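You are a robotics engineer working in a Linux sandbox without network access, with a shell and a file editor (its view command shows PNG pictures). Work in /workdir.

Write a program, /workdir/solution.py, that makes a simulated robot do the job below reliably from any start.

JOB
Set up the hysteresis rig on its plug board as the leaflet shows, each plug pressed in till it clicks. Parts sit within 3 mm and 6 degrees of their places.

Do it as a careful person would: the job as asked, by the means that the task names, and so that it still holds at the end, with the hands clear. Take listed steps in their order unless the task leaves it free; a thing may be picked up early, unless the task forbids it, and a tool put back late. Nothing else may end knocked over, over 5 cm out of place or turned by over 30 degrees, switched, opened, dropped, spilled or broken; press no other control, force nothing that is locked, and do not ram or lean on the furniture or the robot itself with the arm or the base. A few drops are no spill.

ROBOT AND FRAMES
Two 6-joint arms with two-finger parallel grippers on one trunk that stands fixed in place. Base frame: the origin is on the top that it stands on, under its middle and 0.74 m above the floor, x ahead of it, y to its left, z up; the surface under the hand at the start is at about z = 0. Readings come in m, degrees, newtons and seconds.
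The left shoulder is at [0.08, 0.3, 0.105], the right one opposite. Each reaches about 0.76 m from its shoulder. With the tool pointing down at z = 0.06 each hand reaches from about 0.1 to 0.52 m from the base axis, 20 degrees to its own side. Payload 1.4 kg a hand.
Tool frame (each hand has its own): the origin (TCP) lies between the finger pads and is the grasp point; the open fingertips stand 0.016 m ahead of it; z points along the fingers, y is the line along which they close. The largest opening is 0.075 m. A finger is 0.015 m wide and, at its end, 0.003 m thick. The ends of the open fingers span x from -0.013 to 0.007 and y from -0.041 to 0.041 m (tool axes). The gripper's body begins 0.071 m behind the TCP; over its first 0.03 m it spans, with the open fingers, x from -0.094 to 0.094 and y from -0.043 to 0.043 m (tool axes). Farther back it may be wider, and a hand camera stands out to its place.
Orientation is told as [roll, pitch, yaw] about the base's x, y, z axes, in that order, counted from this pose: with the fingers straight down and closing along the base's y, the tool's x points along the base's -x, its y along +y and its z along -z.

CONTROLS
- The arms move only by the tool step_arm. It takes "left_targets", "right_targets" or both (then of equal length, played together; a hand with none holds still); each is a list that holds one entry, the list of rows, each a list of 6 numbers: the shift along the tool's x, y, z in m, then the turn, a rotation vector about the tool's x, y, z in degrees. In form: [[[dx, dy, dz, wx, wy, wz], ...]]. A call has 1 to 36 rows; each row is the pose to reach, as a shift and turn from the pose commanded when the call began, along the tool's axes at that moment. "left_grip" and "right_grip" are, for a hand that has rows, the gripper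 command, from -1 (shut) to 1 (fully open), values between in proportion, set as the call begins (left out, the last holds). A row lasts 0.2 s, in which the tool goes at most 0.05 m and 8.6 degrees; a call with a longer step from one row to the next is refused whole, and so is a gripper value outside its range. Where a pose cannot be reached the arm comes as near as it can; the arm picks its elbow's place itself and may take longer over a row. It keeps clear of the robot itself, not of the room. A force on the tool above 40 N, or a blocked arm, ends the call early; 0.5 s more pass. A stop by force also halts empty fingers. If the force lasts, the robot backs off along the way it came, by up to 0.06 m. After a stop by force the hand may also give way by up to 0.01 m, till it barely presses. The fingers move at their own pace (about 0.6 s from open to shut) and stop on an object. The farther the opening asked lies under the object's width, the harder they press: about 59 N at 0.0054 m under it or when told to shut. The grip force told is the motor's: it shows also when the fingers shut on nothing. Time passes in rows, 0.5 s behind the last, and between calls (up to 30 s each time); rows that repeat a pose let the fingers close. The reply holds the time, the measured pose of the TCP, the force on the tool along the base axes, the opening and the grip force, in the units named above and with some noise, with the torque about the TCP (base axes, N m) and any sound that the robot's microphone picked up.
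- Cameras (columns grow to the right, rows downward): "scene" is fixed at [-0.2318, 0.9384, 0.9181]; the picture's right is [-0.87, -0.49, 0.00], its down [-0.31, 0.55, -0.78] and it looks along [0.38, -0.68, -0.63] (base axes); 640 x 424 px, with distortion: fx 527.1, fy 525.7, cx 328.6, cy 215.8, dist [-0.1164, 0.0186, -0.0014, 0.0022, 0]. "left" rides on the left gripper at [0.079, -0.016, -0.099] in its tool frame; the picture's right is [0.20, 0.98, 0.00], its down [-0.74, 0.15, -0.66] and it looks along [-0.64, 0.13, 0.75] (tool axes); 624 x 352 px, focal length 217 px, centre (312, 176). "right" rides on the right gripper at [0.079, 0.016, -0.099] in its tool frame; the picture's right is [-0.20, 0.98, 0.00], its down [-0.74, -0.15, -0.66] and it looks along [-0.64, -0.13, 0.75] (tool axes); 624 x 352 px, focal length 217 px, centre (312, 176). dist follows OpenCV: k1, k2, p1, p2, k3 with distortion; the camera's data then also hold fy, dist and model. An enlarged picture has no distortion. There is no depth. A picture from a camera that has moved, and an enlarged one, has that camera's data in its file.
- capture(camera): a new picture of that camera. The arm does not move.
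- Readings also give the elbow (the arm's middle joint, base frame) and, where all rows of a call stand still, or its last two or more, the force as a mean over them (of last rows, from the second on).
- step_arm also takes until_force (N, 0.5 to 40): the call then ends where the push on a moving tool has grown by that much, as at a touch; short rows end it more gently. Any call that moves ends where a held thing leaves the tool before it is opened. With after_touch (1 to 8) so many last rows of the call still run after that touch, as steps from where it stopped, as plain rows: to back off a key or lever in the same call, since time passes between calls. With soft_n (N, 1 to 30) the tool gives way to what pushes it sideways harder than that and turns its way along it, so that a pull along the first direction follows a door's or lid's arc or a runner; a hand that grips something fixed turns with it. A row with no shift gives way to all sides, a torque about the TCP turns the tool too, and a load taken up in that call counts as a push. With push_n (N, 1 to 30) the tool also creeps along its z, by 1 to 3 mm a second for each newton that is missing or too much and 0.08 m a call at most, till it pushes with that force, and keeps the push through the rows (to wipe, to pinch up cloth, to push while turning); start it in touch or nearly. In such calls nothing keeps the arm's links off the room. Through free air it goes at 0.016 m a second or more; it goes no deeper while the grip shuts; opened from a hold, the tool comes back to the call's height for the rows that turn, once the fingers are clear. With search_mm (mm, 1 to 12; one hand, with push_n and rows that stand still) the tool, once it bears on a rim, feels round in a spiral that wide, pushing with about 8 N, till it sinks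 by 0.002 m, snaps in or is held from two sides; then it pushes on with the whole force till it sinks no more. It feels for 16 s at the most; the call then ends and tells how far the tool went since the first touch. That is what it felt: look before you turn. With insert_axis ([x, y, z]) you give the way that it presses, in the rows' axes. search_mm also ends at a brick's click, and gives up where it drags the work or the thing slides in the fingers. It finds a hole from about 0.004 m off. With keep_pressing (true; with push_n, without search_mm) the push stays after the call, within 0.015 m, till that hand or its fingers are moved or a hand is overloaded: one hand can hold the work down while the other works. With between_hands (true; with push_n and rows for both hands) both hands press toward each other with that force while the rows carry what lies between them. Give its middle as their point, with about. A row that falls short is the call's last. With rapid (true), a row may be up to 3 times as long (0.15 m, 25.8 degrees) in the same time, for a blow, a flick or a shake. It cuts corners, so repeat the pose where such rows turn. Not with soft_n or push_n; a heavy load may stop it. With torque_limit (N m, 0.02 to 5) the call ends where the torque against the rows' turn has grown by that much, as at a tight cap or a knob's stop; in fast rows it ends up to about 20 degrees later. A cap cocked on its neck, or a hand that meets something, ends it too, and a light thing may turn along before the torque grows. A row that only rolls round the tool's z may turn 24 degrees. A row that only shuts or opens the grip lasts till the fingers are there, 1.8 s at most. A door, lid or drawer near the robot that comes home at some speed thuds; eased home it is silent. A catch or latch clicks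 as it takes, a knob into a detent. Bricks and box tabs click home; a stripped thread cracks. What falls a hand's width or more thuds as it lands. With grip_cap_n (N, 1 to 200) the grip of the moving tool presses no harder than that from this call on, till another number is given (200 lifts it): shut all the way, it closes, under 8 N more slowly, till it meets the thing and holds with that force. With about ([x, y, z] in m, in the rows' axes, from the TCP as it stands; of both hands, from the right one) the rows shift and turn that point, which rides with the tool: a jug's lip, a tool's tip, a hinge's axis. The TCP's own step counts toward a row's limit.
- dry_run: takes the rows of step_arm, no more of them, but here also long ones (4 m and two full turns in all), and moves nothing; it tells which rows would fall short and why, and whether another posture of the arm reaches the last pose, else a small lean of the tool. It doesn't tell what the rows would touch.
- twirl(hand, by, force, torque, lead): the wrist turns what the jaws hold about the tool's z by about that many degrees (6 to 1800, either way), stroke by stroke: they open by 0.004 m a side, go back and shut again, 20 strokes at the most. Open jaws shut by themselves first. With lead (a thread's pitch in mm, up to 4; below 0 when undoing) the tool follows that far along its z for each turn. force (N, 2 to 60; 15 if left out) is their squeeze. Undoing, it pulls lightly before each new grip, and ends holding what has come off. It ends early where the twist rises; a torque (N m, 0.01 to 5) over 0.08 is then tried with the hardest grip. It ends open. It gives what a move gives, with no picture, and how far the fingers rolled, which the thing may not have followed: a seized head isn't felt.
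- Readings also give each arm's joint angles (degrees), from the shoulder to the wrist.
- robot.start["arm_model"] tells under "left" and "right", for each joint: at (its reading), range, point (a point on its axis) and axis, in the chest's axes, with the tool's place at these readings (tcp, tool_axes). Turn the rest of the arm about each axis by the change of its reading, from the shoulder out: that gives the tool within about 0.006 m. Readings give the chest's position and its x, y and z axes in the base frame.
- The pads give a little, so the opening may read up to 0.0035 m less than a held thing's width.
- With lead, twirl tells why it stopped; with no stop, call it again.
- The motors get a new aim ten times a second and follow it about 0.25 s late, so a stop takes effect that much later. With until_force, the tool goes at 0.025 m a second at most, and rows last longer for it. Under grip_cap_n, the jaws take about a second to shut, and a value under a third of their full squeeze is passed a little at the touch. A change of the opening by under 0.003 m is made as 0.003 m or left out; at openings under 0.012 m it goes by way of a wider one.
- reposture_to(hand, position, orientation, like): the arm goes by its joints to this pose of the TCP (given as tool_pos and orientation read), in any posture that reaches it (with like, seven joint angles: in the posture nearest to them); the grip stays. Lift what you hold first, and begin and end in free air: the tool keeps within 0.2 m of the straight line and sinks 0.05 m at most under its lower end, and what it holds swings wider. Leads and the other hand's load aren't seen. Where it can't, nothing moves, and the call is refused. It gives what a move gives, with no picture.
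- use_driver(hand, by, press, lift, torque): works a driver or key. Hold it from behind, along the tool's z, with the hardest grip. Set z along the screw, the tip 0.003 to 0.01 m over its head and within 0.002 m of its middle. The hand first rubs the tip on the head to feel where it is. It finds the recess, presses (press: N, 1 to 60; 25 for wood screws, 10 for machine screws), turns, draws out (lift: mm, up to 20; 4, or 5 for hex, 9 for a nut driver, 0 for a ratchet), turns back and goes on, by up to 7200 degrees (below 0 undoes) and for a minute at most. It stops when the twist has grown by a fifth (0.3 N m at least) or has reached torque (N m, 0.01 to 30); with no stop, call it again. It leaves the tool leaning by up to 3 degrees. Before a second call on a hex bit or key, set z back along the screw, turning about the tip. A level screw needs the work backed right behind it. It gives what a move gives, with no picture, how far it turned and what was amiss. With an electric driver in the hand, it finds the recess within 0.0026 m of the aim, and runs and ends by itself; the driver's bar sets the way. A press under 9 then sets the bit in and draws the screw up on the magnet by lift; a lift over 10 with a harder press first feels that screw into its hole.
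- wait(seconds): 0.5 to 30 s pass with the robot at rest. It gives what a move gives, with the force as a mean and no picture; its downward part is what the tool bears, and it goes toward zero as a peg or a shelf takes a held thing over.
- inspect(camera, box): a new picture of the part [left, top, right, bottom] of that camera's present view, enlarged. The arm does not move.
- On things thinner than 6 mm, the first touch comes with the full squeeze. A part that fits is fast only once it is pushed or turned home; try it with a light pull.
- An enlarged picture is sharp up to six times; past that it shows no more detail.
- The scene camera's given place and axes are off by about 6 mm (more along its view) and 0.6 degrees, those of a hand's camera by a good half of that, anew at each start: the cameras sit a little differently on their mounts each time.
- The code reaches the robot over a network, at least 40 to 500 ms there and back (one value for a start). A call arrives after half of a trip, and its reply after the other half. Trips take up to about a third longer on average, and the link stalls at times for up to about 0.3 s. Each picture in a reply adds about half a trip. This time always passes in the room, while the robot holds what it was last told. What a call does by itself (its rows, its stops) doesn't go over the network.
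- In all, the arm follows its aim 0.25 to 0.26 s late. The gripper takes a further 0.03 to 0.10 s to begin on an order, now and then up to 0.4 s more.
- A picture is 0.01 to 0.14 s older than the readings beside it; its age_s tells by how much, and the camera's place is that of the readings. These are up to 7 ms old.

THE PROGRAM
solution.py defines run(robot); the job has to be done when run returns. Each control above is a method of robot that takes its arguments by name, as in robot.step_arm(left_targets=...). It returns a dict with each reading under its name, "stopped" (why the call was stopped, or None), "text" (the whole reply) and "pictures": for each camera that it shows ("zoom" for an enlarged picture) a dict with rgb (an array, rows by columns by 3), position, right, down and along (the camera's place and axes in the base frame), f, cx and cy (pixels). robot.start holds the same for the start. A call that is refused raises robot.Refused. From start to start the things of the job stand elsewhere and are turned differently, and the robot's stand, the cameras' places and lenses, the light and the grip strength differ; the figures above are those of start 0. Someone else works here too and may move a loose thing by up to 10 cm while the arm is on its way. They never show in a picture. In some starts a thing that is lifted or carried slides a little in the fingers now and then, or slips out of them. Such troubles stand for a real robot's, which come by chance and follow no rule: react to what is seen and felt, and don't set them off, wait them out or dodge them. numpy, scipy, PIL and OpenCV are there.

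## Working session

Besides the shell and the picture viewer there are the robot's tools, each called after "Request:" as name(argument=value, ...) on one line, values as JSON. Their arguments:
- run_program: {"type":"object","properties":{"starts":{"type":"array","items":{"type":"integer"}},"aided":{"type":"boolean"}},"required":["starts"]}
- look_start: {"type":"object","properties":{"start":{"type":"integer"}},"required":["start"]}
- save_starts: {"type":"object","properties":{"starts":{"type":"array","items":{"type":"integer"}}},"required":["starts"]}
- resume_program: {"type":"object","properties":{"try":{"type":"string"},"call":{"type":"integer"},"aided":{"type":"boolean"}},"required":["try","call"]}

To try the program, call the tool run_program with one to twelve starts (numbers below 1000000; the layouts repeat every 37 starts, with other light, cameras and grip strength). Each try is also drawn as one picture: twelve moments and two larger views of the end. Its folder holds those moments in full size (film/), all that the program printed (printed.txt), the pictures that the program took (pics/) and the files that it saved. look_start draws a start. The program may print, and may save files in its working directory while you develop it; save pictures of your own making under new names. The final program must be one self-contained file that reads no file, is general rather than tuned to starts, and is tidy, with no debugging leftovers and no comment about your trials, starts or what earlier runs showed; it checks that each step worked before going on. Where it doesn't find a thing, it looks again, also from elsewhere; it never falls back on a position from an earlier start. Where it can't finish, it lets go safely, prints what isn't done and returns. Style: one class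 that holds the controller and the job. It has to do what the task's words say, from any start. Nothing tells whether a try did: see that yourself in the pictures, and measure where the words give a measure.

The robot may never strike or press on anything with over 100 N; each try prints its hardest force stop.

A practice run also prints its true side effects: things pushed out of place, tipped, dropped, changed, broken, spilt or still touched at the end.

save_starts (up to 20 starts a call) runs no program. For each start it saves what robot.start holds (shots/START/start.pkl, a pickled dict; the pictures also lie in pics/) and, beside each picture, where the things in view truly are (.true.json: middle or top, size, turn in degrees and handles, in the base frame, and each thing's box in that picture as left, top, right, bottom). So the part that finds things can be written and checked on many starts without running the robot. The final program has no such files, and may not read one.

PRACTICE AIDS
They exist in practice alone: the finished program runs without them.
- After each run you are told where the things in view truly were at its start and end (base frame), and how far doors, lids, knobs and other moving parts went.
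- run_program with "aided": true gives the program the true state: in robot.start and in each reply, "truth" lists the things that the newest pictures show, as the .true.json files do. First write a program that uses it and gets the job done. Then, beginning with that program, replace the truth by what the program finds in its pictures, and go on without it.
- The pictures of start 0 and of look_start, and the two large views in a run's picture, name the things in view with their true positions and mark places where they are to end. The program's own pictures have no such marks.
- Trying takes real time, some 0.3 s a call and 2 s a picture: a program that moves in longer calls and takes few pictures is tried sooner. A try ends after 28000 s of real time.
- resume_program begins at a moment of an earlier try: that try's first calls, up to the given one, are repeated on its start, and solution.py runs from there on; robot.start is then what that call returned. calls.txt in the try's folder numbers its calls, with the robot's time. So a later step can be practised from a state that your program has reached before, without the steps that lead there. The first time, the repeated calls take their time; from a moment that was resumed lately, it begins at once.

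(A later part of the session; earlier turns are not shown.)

```bash
cd /workdir; sed -n 256,280p src/g_rig.py; echo ......; sed -n 519,750p src/g_rig.py
```

```text
                self.set_pose(view)
            return slabs

        def guesses(name, planes, yaws, count):
            found = slab_guesses(wholes, name, planes, yaws)
            if len(found) < count:
                raise RuntimeError(f"the {name} does not show")
            return found[:count]

        board, = guesses("board", [shift(z=BOARD_TOP * MM)], range(0, 180, 6), 1)
        trials = [(pose, sightings("board", pose, (25, 15, 8, 4, 2, 1), stiffness(20, 4))) for pose in (board, board @ turn(2, 180))]
        board, seen = max(trials, key=lambda trial: sum(sighting.weight for sighting in trial[1]))
        slabs = learn({"board": board}, seen)
        slabs = learn(slabs, sightings("board", slabs["board"], (12, 7, 4, 2, 1), stiffness(10, 2)))
        woods = sorted(guesses("block", [shift(z=0.014)], range(0, 180, 4), 2), key=lambda pose: pose[1, 3])
        slabs.update(block=shift(z=0.006) @ woods[0], tray=shift(z=0.006) @ woods[1])
        for reaches, prior in (((12, 7, 4, 2, 1), stiffness(8, 1.5)), ((5, 3, 2, 1), stiffness(4, 0.7))):
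            slabs = learn(slabs, sum((sightings(name, pose, reaches, prior) for name, pose in slabs.items()), []))
        leaning = [shift(x=x) @ turn(2, -90) @ turn(0, 60) @ shift(y=0.1525) for x in np.arange(0.38, 0.6, 0.015)]
        slabs["leaflet"] = fit(wholes, SHAPES["leaflet"], *guesses("leaflet", leaning, [0], 1), stiffness(20, 2), (20, 12, 6, 3, 2)).pose
        for name, pose in slabs.items():
            self.move_slab(name, pose)

    def move_slab(self, name, pose):
        """Notes a slab's new place; what is seated in it goes along."""
......
    def sight_target(self, place, seat):
        """Where the hand sees the held part's seat; the part is measured in the same view."""
        hand, kind = self.held.hand, self.held.part.kind
        point = (self.slabs[place.on] @ seat @ shift(z=ENTRY[kind] / 2))[:3, 3]
        view = self.look(hand, point, 0.11 if kind in SOCKETS else 0.16)
        self.sight_held(view)
        slab = self.sight_slab(view, place.on)
        if kind in SOCKETS or kind == "core":
            return slab @ seat
        core = next(part for part in self.parts if part.kind == "core")
        change = slab @ inverse(self.slabs["board"])
        obstacles = placed(solids_of(self.slabs, self.standing(core)), change) + self.load_solids(hand)
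        found = refit(view, SHAPES["core"], slab @ CORE_SEAT, slab @ CORE_SEAT, (0.6, 0.6, 0.2), (0.5, 0.15, 0.6), obstacles, self.rng)
        self.trace_fit(view, "core", slab @ CORE_SEAT, found, obstacles)  #D
        return (found.pose @ inverse(CORE_SEAT) if found.score > 0.4 else slab) @ seat

    def line_up(self, place, seat):
        """Hovers with the part just over its seat till two looks agree; returns the seat as the hand sees it."""
        hand, hover = self.held.hand, shift(z=ENTRY[self.held.part.kind] + 5 * MM)
        target = self.sight_target(place, seat)
        for _ in range(4):
            before = target @ self.held.grasp
            self.ease_to(hand, target @ hover @ self.held.grasp)
            target = self.sight_target(place, seat)
            distance, angle = apart(before, target @ self.held.grasp)
            self.trace("line up", distance=distance / MM, angle=angle)  #D
            if distance < 2 * MM and angle < 1.5:
                break
        return target

    def lower(self, target):
        """Lowers the part into its seat, bit by bit; returns where it went in, or None if it is held up."""
        hand, kind = self.held.hand, self.held.part.kind
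        first, last = ENTRY[kind] - 7 * MM, 3 * MM if kind in SOCKETS else 0
        for height in np.linspace(first, last, 1 + int(np.ceil((first - last) / 0.011 - 0.01))):
            self.bring(target @ shift(z=height), 0.005, touching=True)
            self.trace("feel", height=height / MM, lag=self.lag(hand) / MM)  #D
            if self.lag(hand) > (BLOCKED if height == first else 1.6 * BLOCKED):
                return None
            target = shift(*0.5 * (self.read[hand] - self.aim[hand])[:2, 3]) @ target
        return target

    def dab_in(self, place, seat):
        """Dabs the plug at its socket till it sinks in; each miss is looked at and tells where to try next."""
        hand, pins = self.held.hand, ENTRY["link"]
        misses, drift = [], np.zeros(3)
        for dab in range(MOST_DABS):
            if dab % 6 == 0:
                target = self.line_up(place, seat)
            aimed = likeliest_socket((self.held.grasp @ self.mount(hand))[:3, 3], misses, self.rng)
            x, y, yaw = aimed - drift
            spot = target @ shift(x * MM, y * MM) @ turn(2, yaw)
            self.ease_to(hand, spot @ shift(z=pins + 4 * MM) @ self.held.grasp, touching=True)
            entered = self.lower(spot)
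            if entered is not None:
                return entered
            seen = self.sight_target(place, seat)
            misses.append(offset_of(inverse(seen) @ self.tool(hand) @ inverse(self.held.grasp) @ shift(z=-pins)))
            self.trace("miss", aimed=aimed, at=misses[-1], off=twist_of(inverse(seen @ shift(z=pins)) @ self.tool(hand) @ inverse(self.held.grasp))[2:5] / (MM, DEG, DEG))  #D
            drift += 0.4 * np.clip(misses[-1] - aimed, -2, 2)
            self.bring(spot @ shift(z=pins + 8 * MM), touching=True)
        raise RuntimeError(f"the {NAMES[self.held.part.kind]} does not go in")

    def slide_in(self, place, seat):
        """Tips the part into its close-fitting seat, by one corner after another till it sinks in."""
        hand, kind = self.held.hand, self.held.part.kind
        heights, points = self.heights(), gripper_points(hand, self.width[hand])

        def way(signs):
            return tipped_way(self.arms[hand], kind, target, self.held.grasp, signs)

        def room(signs):
            joints = way(signs)
            return joint_room(joints).min() if arm_is_clear(heights, self.arms[hand], np.nan_to_num(joints[:2]), points).all() else -1

        target = self.sight_target(place, seat)
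        corners = sorted(itertools.product((-1, 1), repeat=2), key=room, reverse=True)
        for signs in ([signs for signs in corners if room(signs) > 1] * MOST_TIPS)[:MOST_TIPS]:
            self.follow(hand, way(signs)[:1], 0.02, touching=True)
            for _ in range(2):
                target = self.sight_target(place, seat)
                self.ease_to(hand, true_tool(self.arms[hand], way(signs)[0]))
            for joints in way(signs)[1:]:
                self.follow(hand, [joints], 0.006, touching=True)
            entered = self.lower(target)
            self.trace("tipped", signs=signs, room=room(signs), entered=entered is not None)  #D
            if entered is not None:
                return entered
            self.bring(target @ shift(z=ENTRY[kind] + 0.01), 0.008, touching=True)
        raise RuntimeError(f"the {NAMES[kind]} does not go in")

    def press(self, hand, tool):
        """Presses down beyond this pose, harder and harder, till a plug clicks, and eases off again."""
        aside = np.zeros(2)
        for depth in (4, 9, 13, 16, 19, 22, 25):
            force = np.array(self.reply[hand + "_force"])
            if self.clicked or force[2] > 29:
                break
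            aside += 0.4 * MM * (force - force.clip(-5, 5))[:2]
            self.line(hand, shift(*aside, -depth * MM) @ tool, 0.003, touching=True)
        self.trace("press", depth=depth, clicked=self.clicked, force=self.reply[hand + "_force"], lag=self.lag(hand) / MM)  #D
        self.line(hand, tool, 0.008, touching=True)

    def press_on_top(self, hand, plug):
        """Presses a plug that stands in its socket with the shut fingertips."""
        tool, away = self.tool(hand), self.tool(hand)
        tips = carry(tool, np.array([(-5, 0, 16), (7, 0, 16)]) * MM)
        lowest = np.average(tips, 0, np.exp((tips[:, 2].min() - tips[:, 2]) / MM))
        tool = shift(*(plug @ shift(z=0.028))[:3, 3] - lowest) @ tool
        self.way_out[hand] = away
        self.line(hand, shift(z=0.018) @ tool, **self.grip(hand, 0))
        self.line(hand, shift(z=3 * MM) @ tool, 0.008, touching=True)
        self.press(hand, tool)
        self.line(hand, shift(z=0.018) @ tool, touching=True)
        self.line(hand, self.way_out.pop(hand), **self.grip(hand, 0.045))

    def insert(self, place, heights):
        """Puts the held part into a socket, into the cradle or onto the core."""
        hand, part = self.held.hand, self.held.part
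        seat, above = inverse(self.slabs[place.on]) @ place.pose, shift(z=ENTRY[part.kind] + 0.018)
        clicks = place.goal is not None and part.kind in SOCKETS
        self.shunned.append((hand, place.pose @ self.held.grasp))
        self.travel(hand, joints_for(self.arms[hand], place.pose @ above @ self.held.grasp))
        self.way_out[hand], self.clicked = place.pose @ above @ self.held.grasp, False
        target = (self.dab_in if part.kind in SOCKETS else self.slide_in)(place, seat)
        if clicks:
            self.press(hand, target @ self.held.grasp)
        elif part.kind not in SOCKETS or place.on == "block":
            self.bring(target @ shift(z=-1.5 * MM), 0.003, touching=True)
        part.pose, part.on = self.slabs[place.on] @ seat, place.on
        self.release(target, heights)
        for _ in range(2):
            if clicks and not self.clicked:
                self.press_on_top(hand, self.sight(hand, part) @ shift(z=-(inverse(self.slabs[place.on] @ seat) @ part.pose)[2, 3]))
        if clicks and self.clicked:
            part.pose, place.goal.part = self.slabs[place.on] @ seat, part
        else:
            self.sight(hand, part)
        miss = inverse(self.slabs[place.on] @ seat) @ part.pose
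        distance, angle = apart(np.eye(4), miss)
        self.trace("placed", part.kind, on=place.on, goal=place.goal is not None, clicked=self.clicked, miss=twist_of(miss) / (MM, MM, MM, DEG, DEG, DEG))  #D
        if place.goal and not clicks and distance < 2.5 * MM and angle < 5:
            place.goal.part = part
        if place.goal is None or place.goal.part:
            self.shunned.pop()

    def transfer(self, goals):
        """Brings a part to one of these goals, or one station nearer to it."""
        if self.held and (self.held.troubles > 1 or all(goal.kind != self.held.part.kind for goal in goals)):
            self.put_away()
            raise RuntimeError("a part had to be put aside")
        plan = self.best_plan(goals)
        if not self.held and not self.pick(plan):
            return
        cost, place = self.best_place(plan)
        if cost > plan.cost:
            plan = self.best_plan([plan.goal])
            cost, place = self.best_place(plan)
        self.trace("place", plan.part.kind, cost=cost, on=place.on, goal=place.goal is not None, pose=place.pose, tool=place.pose @ self.held.grasp)  #D
        (self.insert if place.on else self.set_down)(place, plan.maps[1])

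    def put_away(self):
        """Sets the held part down on free ground by feel, however it lies in the fingers."""
        hand, part = self.held.hand, self.held.part
        heights, maps = self.maps(part)
        places = self.places_for(part, None, heights, 1500)
        cost, place = self.best_place(Record(places=places, arrived=np.zeros(len(places)), maps=maps))
        pose = place.pose if cost < np.inf else self.held.origin
        self.travel(hand, joints_for(self.arms[hand], shift(z=0.03) @ pose @ self.held.grasp))
        for height in np.arange(0.021, -0.01, -0.003):
            self.bring(shift(z=height) @ pose, touching=True)
            if self.lag(hand) > 2 * MM:
                break
        part.pose = pose
        self.release(shift(z=height + self.lag(hand)) @ pose, maps[0])

    # ------------------------------------------------------------ the job

    def recover(self):
        """Gets both hands out of where they are, and notes whether the part is still held."""
        if self.held:
            self.held.troubles += 1
            self.set_fingers(self.held.hand, 0)
            if self.width[self.held.hand] < 0.006:
                self.parts = self.standing()
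                self.held = None
        for hand in HANDS:
            self.leave(hand)

    def work(self):
        troubles, surveyed = 0, False
        for _ in range(MOST_TRANSFERS):
            try:
                if not surveyed:
                    self.recover()
                    self.survey()
                    surveyed = True
                step = next((step for step in self.steps if not all(goal.part for goal in step)), None)
                if step:
                    self.transfer([goal for goal in step if not goal.part])
                    continue
                self.check_goals(self.look_around((self.slabs["board"] @ shift(z=0.05))[:3, 3], 3, 0.3))
                if all(goal.part for goal in self.goals()):
                    break
                raise RuntimeError("a part has left its place")
            except (RuntimeError, self.robot.Refused) as trouble:
                print("Looking again:", trouble)
                self.trace("TROUBLE", str(trouble))  #D
                troubles, surveyed = troubles + 1, False
                if troubles >= MOST_TROUBLES:
                    break
        self.finish()

    def finish(self):
        """Lets go of what is held, takes the hands clear and tells what is not done."""
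        for action in (self.recover, lambda: self.held and self.put_away(), *(lambda hand=hand: self.park(hand) for hand in HANDS)):
            try:
                action()
            except (RuntimeError, self.robot.Refused) as trouble:
                print("While taking the hands clear:", trouble)
        undone = [NAMES[goal.kind] for goal in self.goals() if not goal.part]
        print("Not in place: " + ", ".join(undone) if undone else "The hysteresis rig is set up.")


def run(robot):
    HysteresisRig(robot).work()
```

```bash
cd /workdir; cat src/f_plan.py
```

```text
# ---------------------------------------------------------------- free room

MAP_LOW, MAP_CELL, MAP_SIZE = np.array([-0.3, -1.0]), MM, (1200, 2000)


def surface(solids, spacing):
    """Points on the surfaces of convex solids, about so far apart."""
    points = []
    for solid in solids:
        for triangle in solid.corners[ConvexHull(solid.corners).simplices]:
            count = int(np.linalg.norm(triangle - np.roll(triangle, 1, 0), axis=1).max() / spacing * 2) + 1
            points += [np.array([i, j, count - i - j]) @ triangle / count for i in range(count + 1) for j in range(count + 1 - i)]
    points = np.array(points)
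    kept = list(np.unique(np.concatenate([s.corners for s in solids]).round(5), axis=0))
    distance = np.linalg.norm(points[:, None] - kept, axis=2).min(1)
    while distance.max() > spacing * 0.75:
        kept.append(points[distance.argmax()])
        distance = np.minimum(distance, np.linalg.norm(points - kept[-1], axis=1))
    return np.array(kept)


FINGER_POINTS = np.r_[surface(FINGERS[1][:1], 8 * MM), surface(FINGERS[1][1:], 20 * MM)]
BODY_POINTS = {hand: np.r_[surface(PALM[:1], 30 * MM), surface(PALM[1:], 45 * MM), surface(CAMERA[hand] + STALK[hand], 22 * MM)]
               for hand in HANDS}
LINK_SOLIDS = {1: cuboid(-38, 38, -42, 42, -40, 300), 2: cuboid(-85, 32, -36, 36, -30, 280), 3: cuboid(-97, 35, -36, 36, 10, 105)}
LINK_POINTS = {link: surface([solid], 60 * MM) for link, solid in LINK_SOLIDS.items()}
FIXTURES = [cuboid(-120, 45, -50, 50, 0, 400)] + [cuboid(20, 100, 300 * s - 102, 300 * s + 102, 0, 20) for s in (-1, 1)] + [
    cuboid(15, 110, 300 * s - 50, 300 * s + 50, 0, 150) for s in (-1, 1)]
BODY_ZONES = np.array([[(60, 300, 0), (52, 130, 48)], [(62, 300, 0), (48, 48, 158)], [(-25, 0, 0), (72, 62, 900)]]) * MM


def gripper_points(hand, width):
    finger = FINGER_POINTS + (0, width / 2, 0)
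    return np.r_[finger, finger * (1, -1, 1), BODY_POINTS[hand]]


def arm_solids(arm, joints, width):
    links = true_links(arm, joints)
    return (sum((placed([solid], links[link]) for link, solid in LINK_SOLIDS.items()), [])
            + placed(gripper_solids(width) + CAMERA[arm.hand] + STALK[arm.hand], links[-1]))


def height_map(solids):
    """The height of the tallest solid over each cell of the table."""
    heights = np.zeros(MAP_SIZE, np.float32)
    for solid in sorted(solids, key=lambda solid: solid.corners[:, 2].max()):
        cells = ((solid.corners[:, :2] - MAP_LOW) / MAP_CELL * 16)[:, ::-1].round().astype(np.int32)
        cv2.fillConvexPoly(heights, cv2.convexHull(cells), float(solid.corners[:, 2].max()), shift=4)
    return heights


def widened(heights, margin):
    size = 2 * round(margin / MAP_CELL) + 1
    return cv2.dilate(heights, np.ones((size, size), np.uint8)) + margin


def headroom(heights, points):
    """How far the points lie above the map, at the least, for each set of points."""
    cells = np.clip((points[..., :2] - MAP_LOW) / MAP_CELL + 0.5, 0, np.array(MAP_SIZE) - 1).astype(np.int32)
    return (points[..., 2] - heights[cells[..., 0], cells[..., 1]]).min(-1)


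def leaflet_solids(pose):
    """The leaning leaflet as a flight of steps, with the room behind it."""
    return placed([cuboid(-215, 215, y, y + 10.2, -6, 1) for y in np.arange(-153, 153, 10.2)] + [cuboid(-215, 215, 150, 153, -130, 0)], pose)


def cloth_heights(colours, solids):
    """Mounds over the large coloured patches that no known thing explains."""
    cells = FLOOR_PLAN.size // 2
    share = colours.shares[:cells, [LABEL[name] for name in ("blue", "yellow", "red", "green")]].max(1)
    covered = ((share > 0.6) & (clearance(colours.points[:cells], solids) > 0.012)).reshape(FLOOR_PLAN.shape[:2]).astype(np.uint8)
    covered = cv2.morphologyEx(cv2.morphologyEx(covered, cv2.MORPH_CLOSE, np.ones((3, 3))), cv2.MORPH_OPEN, np.ones((7, 7)))
    inside = cv2.distanceTransform(covered, cv2.DIST_L2, 3) * CELL
    corner = (FLOOR_PLAN[0, 0] - MAP_LOW) / MAP_CELL
    scale = np.array([[CELL / MAP_CELL, 0, corner[1]], [0, CELL / MAP_CELL, corner[0]]])
    return cv2.warpAffine(np.minimum(1.5 * inside, 0.1), scale, MAP_SIZE[::-1])


def off_itself(hand, joints, tool_points):
    """For each row of joint angles: does the robot, going by its readings, take the hand to be clear of its body?"""
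    links = link_poses(hand, joints)
    points = carry(links[-1], tool_points[::2])
    meets = (abs(carry(inverse(links[1]), points) - (0, 0, 0.13)) < (0.041, 0.041, 0.175)).all(2)
    for middle, half in BODY_ZONES:
        meets |= (abs(points * (1, SIDE[hand], 1) - middle) < half).all(2)
    return ~meets.any(1)


def arm_is_clear(heights, arm, joints, tool_points):
    """For each row of joint angles: is the arm, with these points of the tool's frame, above the map and off itself?"""
    links = true_links(arm, joints)
    clear = ((headroom(heights, carry(links[-1], tool_points)) > 0) & (headroom(heights, carry(links[3], LINK_POINTS[3])) > 0)
             & (headroom(heights, carry(links[2], LINK_POINTS[2])) > 0))
    near = clear & (links[-1][:, 0, 3] < 0.33)
    clear[near] = off_itself(arm.hand, joints[near], tool_points)
    return clear


def route(near_map, far_map, arm, start, goal, tool_points, rng):
    """Joint waypoints to the goal that keep well above the map, and just above it close to both ends; or None."""
    ends = true_tool(arm, np.array([start, goal]))

    def free(a, b):
        joints = np.linspace(a, b, int(abs(b - a).max()) + 3)[1:]
        probes = carry(true_tool(arm, joints), tool_points[::40])
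        close = np.linalg.norm(probes[:, None] - carry(ends, tool_points[::40]), axis=3).max(2).min(1) < 0.055
        return all(arm_is_clear(heights, arm, joints[rows], tool_points).all()
                   for heights, rows in ((near_map, close), (far_map, ~close)) if rows.any())

    def length(*joints):
        return sum(np.linalg.norm((b - a) * (1, 1.5, 1, 0.6, 0.5, 0.3)) for a, b in zip(joints, joints[1:]))

    if free(start, goal):
        return [goal]
    exits = joints_for(arm, np.concatenate([np.r_[shift(z=rise) @ ends, ends @ shift(z=-rise)] for rise in (0.03, 0.05, 0.08)]))
    for spread in (2, 7, 20):
        vias = start + rng.uniform(-0.3, 1.3, (70, 1)).clip(0, 1) * (goal - start) + rng.normal(0, spread, (70, 6))
        vias[:, 1:3] -= rng.uniform(0, 15 + spread, (70, 1)) * (1, 0.3)
        vias = np.r_[exits, vias.clip(JOINT_LOW + 4, JOINT_HIGH - 4)]
        vias = vias[joint_room(vias) > 3]
        vias = vias[arm_is_clear(far_map, arm, vias, tool_points)]
        firsts, lasts = [via for via in vias if free(start, via)], [via for via in vias if free(via, goal)]
        for a, b in sorted(itertools.product(firsts, lasts), key=lambda pair: length(start, *pair, goal))[:150]:
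            if free(a, b):
                return [a, b, goal]
    return None


def viewpoints(far_map, arm, mount, point, solids, tool_points, rng):
    """Joint angles at which the hand's camera has a near and free view of the point, with the camera's places."""
    count = 1500
    aimed = turn(2, rng.uniform(0, 360, count)) @ turn(0, rng.uniform(125, 175, count)) @ turn(2, rng.uniform(0, 360, count))
    eyes = point - aimed[:, :3, 2] * rng.uniform(0.15, 0.26, (count, 1))
    cameras = aimed @ turn(0, -20)
    cameras[:, :3, 3] = eyes
    joints = joints_for(arm, cameras @ inverse(mount))
    keep = (joint_room(joints) > 5) & ~hidden(point, eyes, [s for s in solids if clearance(point[None], [s])[0] > 0])
    keep[keep] = arm_is_clear(far_map, arm, joints[keep], tool_points)
    return joints[keep], eyes[keep]


# ---------------------------------------------------------------- grasps and transfers

FINGER_GAPS = (7 * MM, 4.5 * MM, 2.5 * MM)
BACK_OFF = 0.045
SIGHT_LINES = {hand: np.linspace((0, 0, 0.008), CAMERA_PLACE[hand] - (0, 0, 0.035), 14)[1:] for hand in HANDS}
ENTRY = {"core": 12 * MM, "yoke": 7 * MM, **dict.fromkeys(COILS, 50 * MM), **dict.fromkeys(SOCKETS, 14 * MM)}
# A grip is the axis along which the fingers close, the point that they close on, the width, the room that the open
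# fingers have to leave, and the spots of the pad (x, z, cost) that may lie on that point.
PLUG_PADS = [(0, 6.5, 0), (0, 10, 0.15), (0, 13.5, 0.45)]
GRIPS = {"link": [(0, (0, 0, 14.5), 18, 3, PLUG_PADS), (1, (0, 0, 14.5), 36, 3, PLUG_PADS)]
         + [(2, (x, 0, 14), 28, 0.4, [(0, 16, 1), (7, 16, 1.3), (-5, 16, 1.3)]) for x in (-2.8, 2.8)],
         "red": [(axis, (0, 0, 8), 43, 3, [(0, 4, 0), (0, 10, 0.3)]) for axis in (0, 1)],
         "core": [(axis, (0, 0, z), 20, 3, [(0, 9, cost), (0, 13, cost + 0.3)]) for axis, z, cost in ((1, 13, 0), (2, 10, 0.5))]
         + [(axis, (x, 0, 53), 20, 3, [(0, 5, 0.6), (0, 9, 0.7), (0, 13, 0.9)]) for axis in (0, 1) for x in (-34, 34)],
         "yoke": [(axis, (0, 0, z), 20, 3, [(0, 6, cost), (0, 10, cost + 0.2)]) for axis, z, cost in ((1, 11, 0), (2, 10, 0.5))]}


def grasps_of(kind):
    """The tool's poses in the part's frame in which the hand fits round it, with their widths and costs."""
    shape, rows = SHAPES[kind], []
    for axis, point, width, room, pads in GRIPS[kind]:
        closing = (turn(2, -90), np.eye(4), turn(0, 90))[axis]
        opening = width * MM + 2 * FINGER_GAPS[1]
        points, solids = np.concatenate([gripper_points(hand, opening) for hand in HANDS]), gripper_solids(opening)
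        for (x, z, cost), angle, flip in itertools.product(pads, np.arange(0, 360, 7.5), (0, 180)):
            tool = shift(*np.array(point) * MM) @ closing @ turn(1, angle) @ turn(2, flip) @ shift(-x * MM, 0, -z * MM)
            if min(clearance(carry(tool, points), shape.solids).min(), clearance(carry(inverse(tool), shape.skin), solids).min()) > room * MM:
                rows.append((tool, width * MM, cost))
    return Record(**dict(zip(("tool", "width", "cost"), map(np.array, zip(*rows)))))


GRASPS = {kind: grasps_of(kind) for kind in GRIPS}
GRASPS.update(dict.fromkeys(SOCKETS, GRASPS["link"]), blue=GRASPS["red"])


def handling_costs(maps, arm, grasps, poses, lifts, gap=FINGER_GAPS[1]):
    """What it costs to take up or set down a part in each pose with each grasp; infinite where it cannot be done."""
    costs = np.full((len(poses), len(grasps.tool)), np.inf)
    downward = -poses[:, 2, :3] @ grasps.tool[:, :3, 2].T
    for width in np.unique(grasps.width):
        i, j = np.nonzero((downward > 0.5) & (grasps.width == width))
        tools = poses[i] @ grasps.tool[j]
        points = gripper_points(arm.hand, width + 2 * gap)
        keep = headroom(maps[0], carry(tools, points[::9])) > 0
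        keep[keep] = joint_room(backward(arm.hand, inverse(arm.stand) @ tools[keep]) - arm.offset) > 3
        i, j, tools = i[keep], j[keep], tools[keep]
        lifted = tools.copy()
        lifted[:, 2, 3] += lifts[i]
        joints = joints_for(arm, np.array([tools, lifted, tools @ shift(z=-BACK_OFF)]))
        room = joint_room(joints).min(0)
        keep = (room > 3) & (abs(joints - joints[0]).max((0, 2)) < 45)
        for stage in (0, 2):
            keep[keep] = arm_is_clear(maps[0], arm, joints[stage, keep], points)
        i, j, tools, room = i[keep], j[keep], tools[keep], room[keep]
        cramped = sum(headroom(heights, carry(tools, points)) < 0 for heights in maps[1:])
        screened = headroom(maps[0], carry(tools, SIGHT_LINES[arm.hand])) < 0
        costs[i, j] = 1 + grasps.cost[j] + (1 - downward[i, j]) + 0.06 * np.maximum(12 - room, 0) + 0.35 * cramped + 3 * screened
    return costs


def camera_dip(poses, grasps):
    """The sine of the angle at which the hand's camera looks down on a part in each pose, for each grasp."""
    return -poses[:, 2, :3] @ (grasps.tool[:, :3, :3] @ (-0.58, 0, 0.81)).T


def resting_places(kind, heights, centre, count, rng):
    """Poses in which the part can be set down on flat, free ground: near the centre or between the arms."""
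    shape = SHAPES[kind]
    rests = UPRIGHTS[[2, 3, 2, 3, 4, 5] if kind in SOCKETS else [0, 0, 4, 5] if kind == "core" else [0]]
    trials = 8 * count
    spots = np.where(rng.random((trials, 1)) < 0.5, rng.normal(centre[:2], 0.13, (trials, 2)), rng.normal((0.28, 0), 0.1, (trials, 2)))
    poses = turn(2, rng.uniform(0, 360, trials)) @ rests[rng.integers(0, len(rests), trials)] @ shift(*-shape.middle)
    poses[:, :2, 3] += spots
    around = carry(poses, shape.middle + (shape.outline - shape.middle) + 9 * MM * np.sign(shape.outline - shape.middle))
    cells = np.clip((around[..., :2] - MAP_LOW) / MAP_CELL, 0, np.array(MAP_SIZE) - 1).astype(int)
    ground = heights[cells[..., 0], cells[..., 1]]
    level = np.isin((ground[:, 0] / MM).round(), (0, TRAY_TOP, BOARD_TOP)) & (np.ptp(ground, axis=1) < 0.1 * MM)
    poses[:, 2, 3] += ground[:, 0] - carry(poses, shape.outline)[..., 2].min(1)
    return poses[level & (abs(spots - (0.3, 0)) < (0.17, 0.5)).all(1)][:count]


def costs_to_go(costs, places):
    """The least cost of the transfers to a goal: once a part has come to each place, and once it is held in each grasp."""
    extra = np.array([place.extra for place in places])
    arrived = np.where([place.goal is not None for place in places], 0, np.inf)
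    for _ in range(4):
        arrived = np.minimum(arrived, extra + (costs + (costs + arrived[:, None]).min(0)).min(1))
    return arrived, (costs + arrived[:, None]).min(0)


# ---------------------------------------------------------------- feeling for a seat

GIVE = np.array([0.45, 0.45, 0.45, 4.5, 5.7, 5.7])  # How far each joint yields, in degrees for a newton metre.
# A close fit is a corner of the mating faces, 1 if the part is the peg or -1 if it is the hole, and its two tilts.
FITS = {"core": ((44, 10, 0), 1, (2, 8)), "yoke": ((44, 10, -7), -1, (2, 8)), **dict.fromkeys(COILS, ((10, 10, -20), -1, (7, 7)))}
# A stage is that corner's shift towards its two walls and above the rim, the share left of each tilt, and two pushes.
STAGES = np.array([(-5, -5, 7, 1, 1, 0, 0), (-5, -5, -5, 1, 1, 0, 0), (1, -5, -5, 1, 1, 4, 0), (1, -5, -5.5, 0, 1, 3, 0),
                   (0, 1, -6, 0, 1, 0, 4), (0, 1, -7, 0, 0, 0, 3)])


def pushing(hand, joints, force):
    """The joint angles to send for the tool to push with this force while it stands at these."""
    levers = (forward(hand, joints + 0.01 * np.eye(6)) - forward(hand, joints))[:, :3, 3] / (0.01 * DEG)
    return joints + GIVE * (levers @ force)


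def tipped_way(arm, kind, seat, grasp, signs):
    """The joint angles, stage by stage, that tip one corner of a part into its seat, slide it home and right it."""
    corner, inward, tilts = FITS[kind]
    corner, rows = np.array(corner) * (*signs, 1) * MM, []
    for stage in STAGES:
        along, across = tilts * stage[3:5] * signs
        pose = (seat @ shift(*corner + np.r_[inward * stage[:2] * signs, stage[2]] * MM) @ shift(z=ENTRY[kind])
                @ turn(0, -across) @ turn(1, along) @ shift(*-corner))
        rows.append(pushing(arm.hand, joints_for(arm, pose @ grasp), seat[:3, :2] @ (inward * stage[5:] * signs)))
    return np.array(rows)


def squared(grasp):
    """The grasp with the pads flat on the part's faces."""
    swing = np.cross(grasp[:3, 1], grasp[:3, 1].round())
    return shift(*grasp[:3, 3]) @ pose_of(np.r_[0, 0, 0, swing]) @ shift(*-grasp[:3, 3]) @ grasp


def offset_of(pose):
    """The sideways part of a small displacement: x and y in millimetres, yaw in degrees."""
    return twist_of(pose)[[0, 1, 5]] / (MM, MM, DEG)


def misfit(offsets):
    """How far these offsets take the worse pin of a plug off its hole, counted in what the hole catches."""
    return np.hypot(abs(offsets[..., 0]) + 9.5 * DEG * abs(offsets[..., 2]), offsets[..., 1]) / 1.4


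def likeliest_socket(sight, misses, rng):
    """The offset at which a plug should go in, given those at which it did not; pictures err most along the sight."""
    guesses = rng.standard_t(4, (3000, 3)) * (0.9, 0.4, 0.3) @ turn(2, np.arctan2(sight[1], sight[0]) / DEG)[:3, :3].T
    weights = np.ones(len(guesses))
    for miss in misses:
        weights *= 1 - 0.85 / (1 + misfit(guesses - miss) ** 8)
    trials = np.r_[np.zeros((1, 3)), guesses[rng.choice(len(guesses), 200, p=weights / weights.sum())]]
    return trials[(np.exp(-0.6 * misfit(trials[:, None] - guesses) ** 2) @ weights).argmax()]
```

```bash
cd /workdir; cat src/a_geom.py; cat dev/dbg.py; cat dev/resume.sh dev/build.sh dev/ed.py
```

```text
"""Sets up the hysteresis rig on its plug board.

Poses are 4 x 4 matrices in the table's frame, in metres; shapes are written in millimetres and angles in degrees.
"""
import itertools
from types import SimpleNamespace as Record

import cv2
import numpy as np
from scipy.spatial import ConvexHull
from scipy.spatial.transform import Rotation

MM = 1e-3
DEG = np.pi / 180
HANDS = ("left", "right")
SIDE = {"left": 1, "right": -1}
OTHER = {"left": "right", "right": "left"}


# ---------------------------------------------------------------- poses

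def shift(x=0.0, y=0.0, z=0.0):
    pose = np.eye(4)
    pose[:3, 3] = x, y, z
    return pose


def turn(axis, degrees):
    """Rotation about axis 0, 1 or 2; an array of angles gives an array of poses."""
    angle = np.asarray(degrees, float) * DEG
    pose = np.zeros(angle.shape + (4, 4))
    i, j = (axis + 1) % 3, (axis + 2) % 3
    pose[..., axis, axis] = pose[..., 3, 3] = 1
    pose[..., i, i] = pose[..., j, j] = np.cos(angle)
    pose[..., j, i] = np.sin(angle)
    pose[..., i, j] = -np.sin(angle)
    return pose


def inverse(pose):
    return np.linalg.inv(pose)


def pose_of(twist):
    """Pose from a shift and a rotation vector."""
    pose = shift(*twist[:3])
    pose[:3, :3] = cv2.Rodrigues(np.array(twist[3:], float))[0]
    return pose


def twist_of(pose):
    return np.r_[pose[:3, 3], Rotation.from_matrix(pose[:3, :3]).as_rotvec()]


def apart(a, b):
    """Distance and angle between two poses."""
    twist = twist_of(inverse(a) @ b)
    return np.linalg.norm(twist[:3]), np.linalg.norm(twist[3:]) / DEG


def carry(pose, points):
    return points @ np.swapaxes(pose[..., :3, :3], -1, -2) + pose[..., None, :3, 3]


def unit(vectors):
    return vectors / (np.linalg.norm(vectors, axis=-1, keepdims=True) + 1e-12)


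def stiffness(millimetres, degrees):
    """Information matrix of a pose from its standard deviations, given for all axes or for each."""
    return np.diag(np.r_[np.ones(3) * millimetres * MM, np.ones(3) * degrees * DEG] ** -2.0)


def loosened(information, slack):
    """What is left of a measurement's information when its viewpoint has this slack (an information matrix)."""
    return information - information @ np.linalg.solve(information + slack, information)


DOWN = turn(1, 180)


# ---------------------------------------------------------------- the arms

UPPER_ARM, FOREARM, FOREARM_BEND, WRIST, HAND, CRANK = 0.264, 0.2523, 13.77, 0.0739, 0.1666, 0.043
JOINT_LOW = np.array([-100, -85, 8, -88, -88, -118.0])
JOINT_HIGH = np.array([100, 110, 170, 88, 88, 118.0])
LINK_MASSES = ((1, 1.2, 0.13), (2, 1.0, 0.125), (3, 0.45, 0.06), (4, 0.4, 0.03), (5, 0.7, 0.075))


def arm_root(hand):
    return np.array([0.06, 0.3 * SIDE[hand], 0.105])


def link_poses(hand, joints):
    """Poses of the six links and of the tool."""
    q = np.moveaxis(np.asarray(joints, float), -1, 0)
    steps = (shift(*arm_root(hand)) @ turn(2, q[0]), shift(x=0.02) @ turn(1, q[1]),
             shift(z=UPPER_ARM) @ turn(1, q[2] - FOREARM_BEND), shift(z=FOREARM) @ turn(1, q[3] + FOREARM_BEND),
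             shift(z=WRIST) @ turn(0, q[4]), turn(2, -q[5]), shift(CRANK, 0, HAND))
    return list(itertools.accumulate(steps, np.matmul))


def forward(hand, joints):
    return link_poses(hand, joints)[-1]


def backward(hand, tool):
    """Joint angles for one tool pose or many; NaN where the arm is too short."""
    wrist = tool[..., :3, 3] - HAND * tool[..., :3, 2] - CRANK * tool[..., :3, 0] - arm_root(hand)
    swing = np.arctan2(wrist[..., 1], wrist[..., 0]) / DEG
    local = turn(2, -swing) @ tool
    lean = -np.arcsin(np.clip(local[..., 1, 2], -1, 1)) / DEG
    pitch = np.arctan2(local[..., 0, 2], local[..., 2, 2]) % (2 * np.pi)
    rest = turn(0, -lean) @ turn(1, -pitch / DEG) @ local
    roll = -np.arctan2(rest[..., 1, 0], rest[..., 0, 0]) / DEG
    out = np.hypot(wrist[..., 0], wrist[..., 1]) - 0.02 - WRIST * np.sin(pitch)
    up = wrist[..., 2] - WRIST * np.cos(pitch)
    cosine = (out ** 2 + up ** 2 - UPPER_ARM ** 2 - FOREARM ** 2) / (2 * UPPER_ARM * FOREARM)
    bend = np.arccos(np.where(abs(cosine) < 1, cosine, np.nan))
    shoulder = (np.arctan2(out, up) - np.arctan2(FOREARM * np.sin(bend), UPPER_ARM + FOREARM * np.cos(bend))) / DEG
    elbow = bend / DEG + FOREARM_BEND
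    return np.stack([swing, shoulder, elbow, pitch / DEG - shoulder - elbow, lean, roll], -1)


def joint_room(joints):
    """Degrees left to the nearest joint limit; a nearly straight elbow counts as one."""
    room = np.minimum(joints - JOINT_LOW, JOINT_HIGH - joints)
    room[..., 2] = np.minimum(room[..., 2], joints[..., 2] - FOREARM_BEND - 14)
    return np.nan_to_num(room.min(-1), nan=-99)


def gravity_torques(hand, joints):
    links = link_poses(hand, joints)
    torques = np.zeros(np.shape(joints))
    for joint, column in ((1, 1), (2, 1), (3, 1), (4, 0)):
        axis = links[joint][..., :3, column]
        for link, mass, along in LINK_MASSES[joint - 1:]:
            lever = links[link][..., :3, 3] + along * links[link][..., :3, 2] - links[joint][..., :3, 3]
            torques[..., joint] += 9.81 * mass * (axis[..., 1] * lever[..., 0] - axis[..., 0] * lever[..., 1])
    return torques




import pickle, time, traceback, zlib, base64
np.set_printoptions(suppress=True, linewidth=200, precision=1)
def dd(A, B): return np.r_[(B[:3,3]-A[:3,3])*1000, Rotation.from_matrix(B[:3,:3]@A[:3,:3].T).as_rotvec()/DEG]
def fmt(v):
    if isinstance(v, np.ndarray) and v.shape == (4, 4): return f"{(v[:3,3]*1000).round().astype(int)} z{v[:3,2]} x{v[:3,0]}"
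    if isinstance(v, (float, np.floating)): return f"{v:.3g}"
    if isinstance(v, list): return str(np.array(v))
    return str(v)
class Counted:
    def __init__(self, robot): self.r, self.start, self.Refused, self.n = robot, robot.start, robot.Refused, 0
    def __getattr__(self, name):
        def call(**kw):
            reply = getattr(self.r, name)(**kw); self.n += 1; return reply
        return call
RESUME = None
class Debug(HysteresisRig):
    def __init__(self, robot):
        self.out = open('trace.txt', 'w'); self.views = []; self.states = []; robot = Counted(robot)
        if RESUME:
            vars(self).update(pickle.loads(zlib.decompress(base64.b85decode(RESUME)))); self.robot = robot; robot.n = self.calls; self.resumed = True; self.snapshot('resume')
        else: HysteresisRig.__init__(self, robot); self.steps = self.steps[FIRST_STEP:]
    def save(self, tag):
        self.calls = self.robot.n
        d = {k: v for k, v in vars(self).items() if k not in ('robot', 'out', 'views', 'states')}; d['reply'] = {k: v for k, v in self.reply.items() if k not in ('pictures', 'truth')}
        d['lens'] = {h: {**l, 'rgb': np.zeros(l['rgb'].shape, 'u1')} for h, l in self.lens.items()}
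        open(f'snap_{self.calls}.z', 'wb').write(zlib.compress(pickle.dumps(d), 1)); print(f"{self.reply['time']:.0f} SNAP {self.calls} {tag}", file=self.out)
    def transfer(self, goals): self.save('transfer'); return HysteresisRig.transfer(self, goals)
    def insert(self, place, *a): self.place = place; self.save('insert'); return HysteresisRig.insert(self, place, *a)
    def survey(self):
        if vars(self).pop('resumed', False): return
        self.save('survey'); return HysteresisRig.survey(self)
    def recover(self):
        if 'resumed' not in vars(self): HysteresisRig.recover(self)
    def trace(self, *tags, **values):
        print(f"{self.reply['time']:.0f}", *tags, *(f"{k}={fmt(v)}" for k, v in values.items()), file=self.out, flush=True)
        if tags[0] in ('pick', 'place', 'TROUBLE'): self.snapshot(tags[0])
        if tags[0] == 'TROUBLE' and (STOP_AT and sum(s['tag'] == 'TROUBLE' for s in self.states) >= STOP_AT): raise KeyboardInterrupt
    def snapshot(self, tag):
        self.states.append(dict(tag=tag, time=self.reply['time'], views=len(self.views), errors=self.errors, slabs=dict(self.slabs), mounts=self.mounts, cast=self.cast, joints=dict(self.joints), width=dict(self.width),
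            parts=[dict(kind=p.kind, pose=p.pose, on=p.on, merit=p.merit, goal=next((i for i, g in enumerate(self.goals()) if g.part is p), None), held=bool(self.held and self.held.part is p)) for p in self.parts],
            held=self.held and {k: v for k, v in vars(self.held).items() if k != 'part'}, cloth=cv2.imencode('.png', (self.cloth*1000).astype('u1'))[1], shunned=list(self.shunned)))
    def trace_move(self, hand, rows, touching, options):
        r = self.reply; extra = ' | '.join(l for l in r['text'].split('\n') if l and not l.startswith(('left_', 'right_', 'chest', 'time', 'left joints', 'right joints')))
        self.trace('  move', hand[0], rows, 'T'*touching, dd(self.aim[hand], self.read[hand]), 'F', np.array(r[hand+'_force']), f"w{self.width[hand]*1000:.1f}", r['stopped'] or '', extra[:200])
    def trace_view(self, view):
        view.index = len(self.views)
        if not view.whole and len(self.slabs): self.trace('  pict', view.index, view.hand[0], dd(self.aim[view.hand], self.read[view.hand]))
        self.views.append(dict(hand=view.hand, joints=view.joints, f=view.f, centre=view.centre, pose=view.pose, whole=view.whole, width=self.width[view.hand], tool=self.tool(view.hand), fits=[], time=self.reply['time'], state=len(self.states)))
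    def trace_fit(self, view, kind, pose, found, obstacles, tag=''):
        self.views[view.index]['fits'].append(dict(kind=kind, before=pose, pose=found.pose, score=found.score, tag=tag, obstacles=[s.corners.astype('f4') for s in obstacles]))
        m = shift(*SHAPES[kind].middle) if kind in NAMES else inverse(pose) @ shift(*self.tool(view.hand)[:2, 3], pose[2, 3])
        self.trace(' fit', view.index, tag, kind, f"{found.score:.2f} n{found.count:.0f} c{found.share:.2f}", dd(pose @ m, found.pose @ m))
    def trace_parts(self):
        self.trace('parts', *(f"{p.kind}{'^'*bool(p.on)}:{p.merit:.2f}{(middle_of(p)*1000).round().astype(int)}" for p in self.parts)); self.snapshot('parts')
STOP_AT = 4
FIRST_STEP = 0
def run(robot):
    rig = Debug(robot)
    try: globals().get('experiment', Debug.work)(rig)
    except KeyboardInterrupt: print('stopped for debugging')
    except Exception: traceback.print_exc(limit=-4); print(traceback.format_exc(), file=rig.out)
    finally:
        rig.snapshot('end'); rig.out.close(); pickle.dump(dict(views=rig.views, states=rig.states), open('log.pkl', 'wb'))
        print('done', sum(bool(g.part) for g in rig.goals()), 'cpu', round(time.process_time()))
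#!/bin/bash
# resume.sh RUN CALL [STOP_AT] [experiment file]: builds a debug solution that starts from that snapshot
cd /workdir; bash dev/build.sh debug ${3:-2}
python - <<P
import base64
s=open('solution.py').read().replace('RESUME = None','RESUME = '+repr(base64.b85encode(open('runs/$1/snap_$2.z','rb').read())))
open('solution.py','w').write(s+'\n'+(open('$4').read() if '$4' else ''))
print(len(s))
P
#!/bin/bash
# usage: build.sh debug [STOP_AT] | final | files...
cd /workdir
if [ "$1" = debug ]; then cat src/[a-g]_*.py dev/dbg.py | sed "s/^STOP_AT = .*/STOP_AT = ${2:-4}/;s/^FIRST_STEP = .*/FIRST_STEP = ${3:-0}/" > solution.py
elif [ "$1" = final ]; then cat src/[a-g]_*.py | sed '/#D$/d' > solution.py
else cat "$@" > solution.py; fi
python -c "import ast;ast.parse(open('solution.py').read())"; python -m pyflakes solution.py 2>/dev/null | head
def sub(p,a,b):
    p='/workdir/'+p;s=open(p).read();assert s.count(a)==1,(p,s.count(a),a);open(p,'w').write(s.replace(a,b))
def method(name,new,p='src/g_rig.py',indent='    '):
    """replace a def (up to the next def / section line at the same indent)"""
    import re
    p='/workdir/'+p;s=open(p).read();m=re.search(rf'^{indent}def {name}\(.*?(?=^{indent}(def |@|# ----)|^(def |class |[A-Z_]+ = |# ----)|\Z)',s[:],re.S|re.M) if indent else None
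    if not indent:
        i=s.index(f'\ndef {name}(')+1;m2=re.search(r'\n\n\n|\Z',s[i:]);s=s[:i]+new.strip('\n')+s[i+m2.start():]
    else: s=s[:m.start()]+new.strip('\n')+'\n\n'*bool(new.strip())+s[m.end():]
    open(p,'w').write(s)
```

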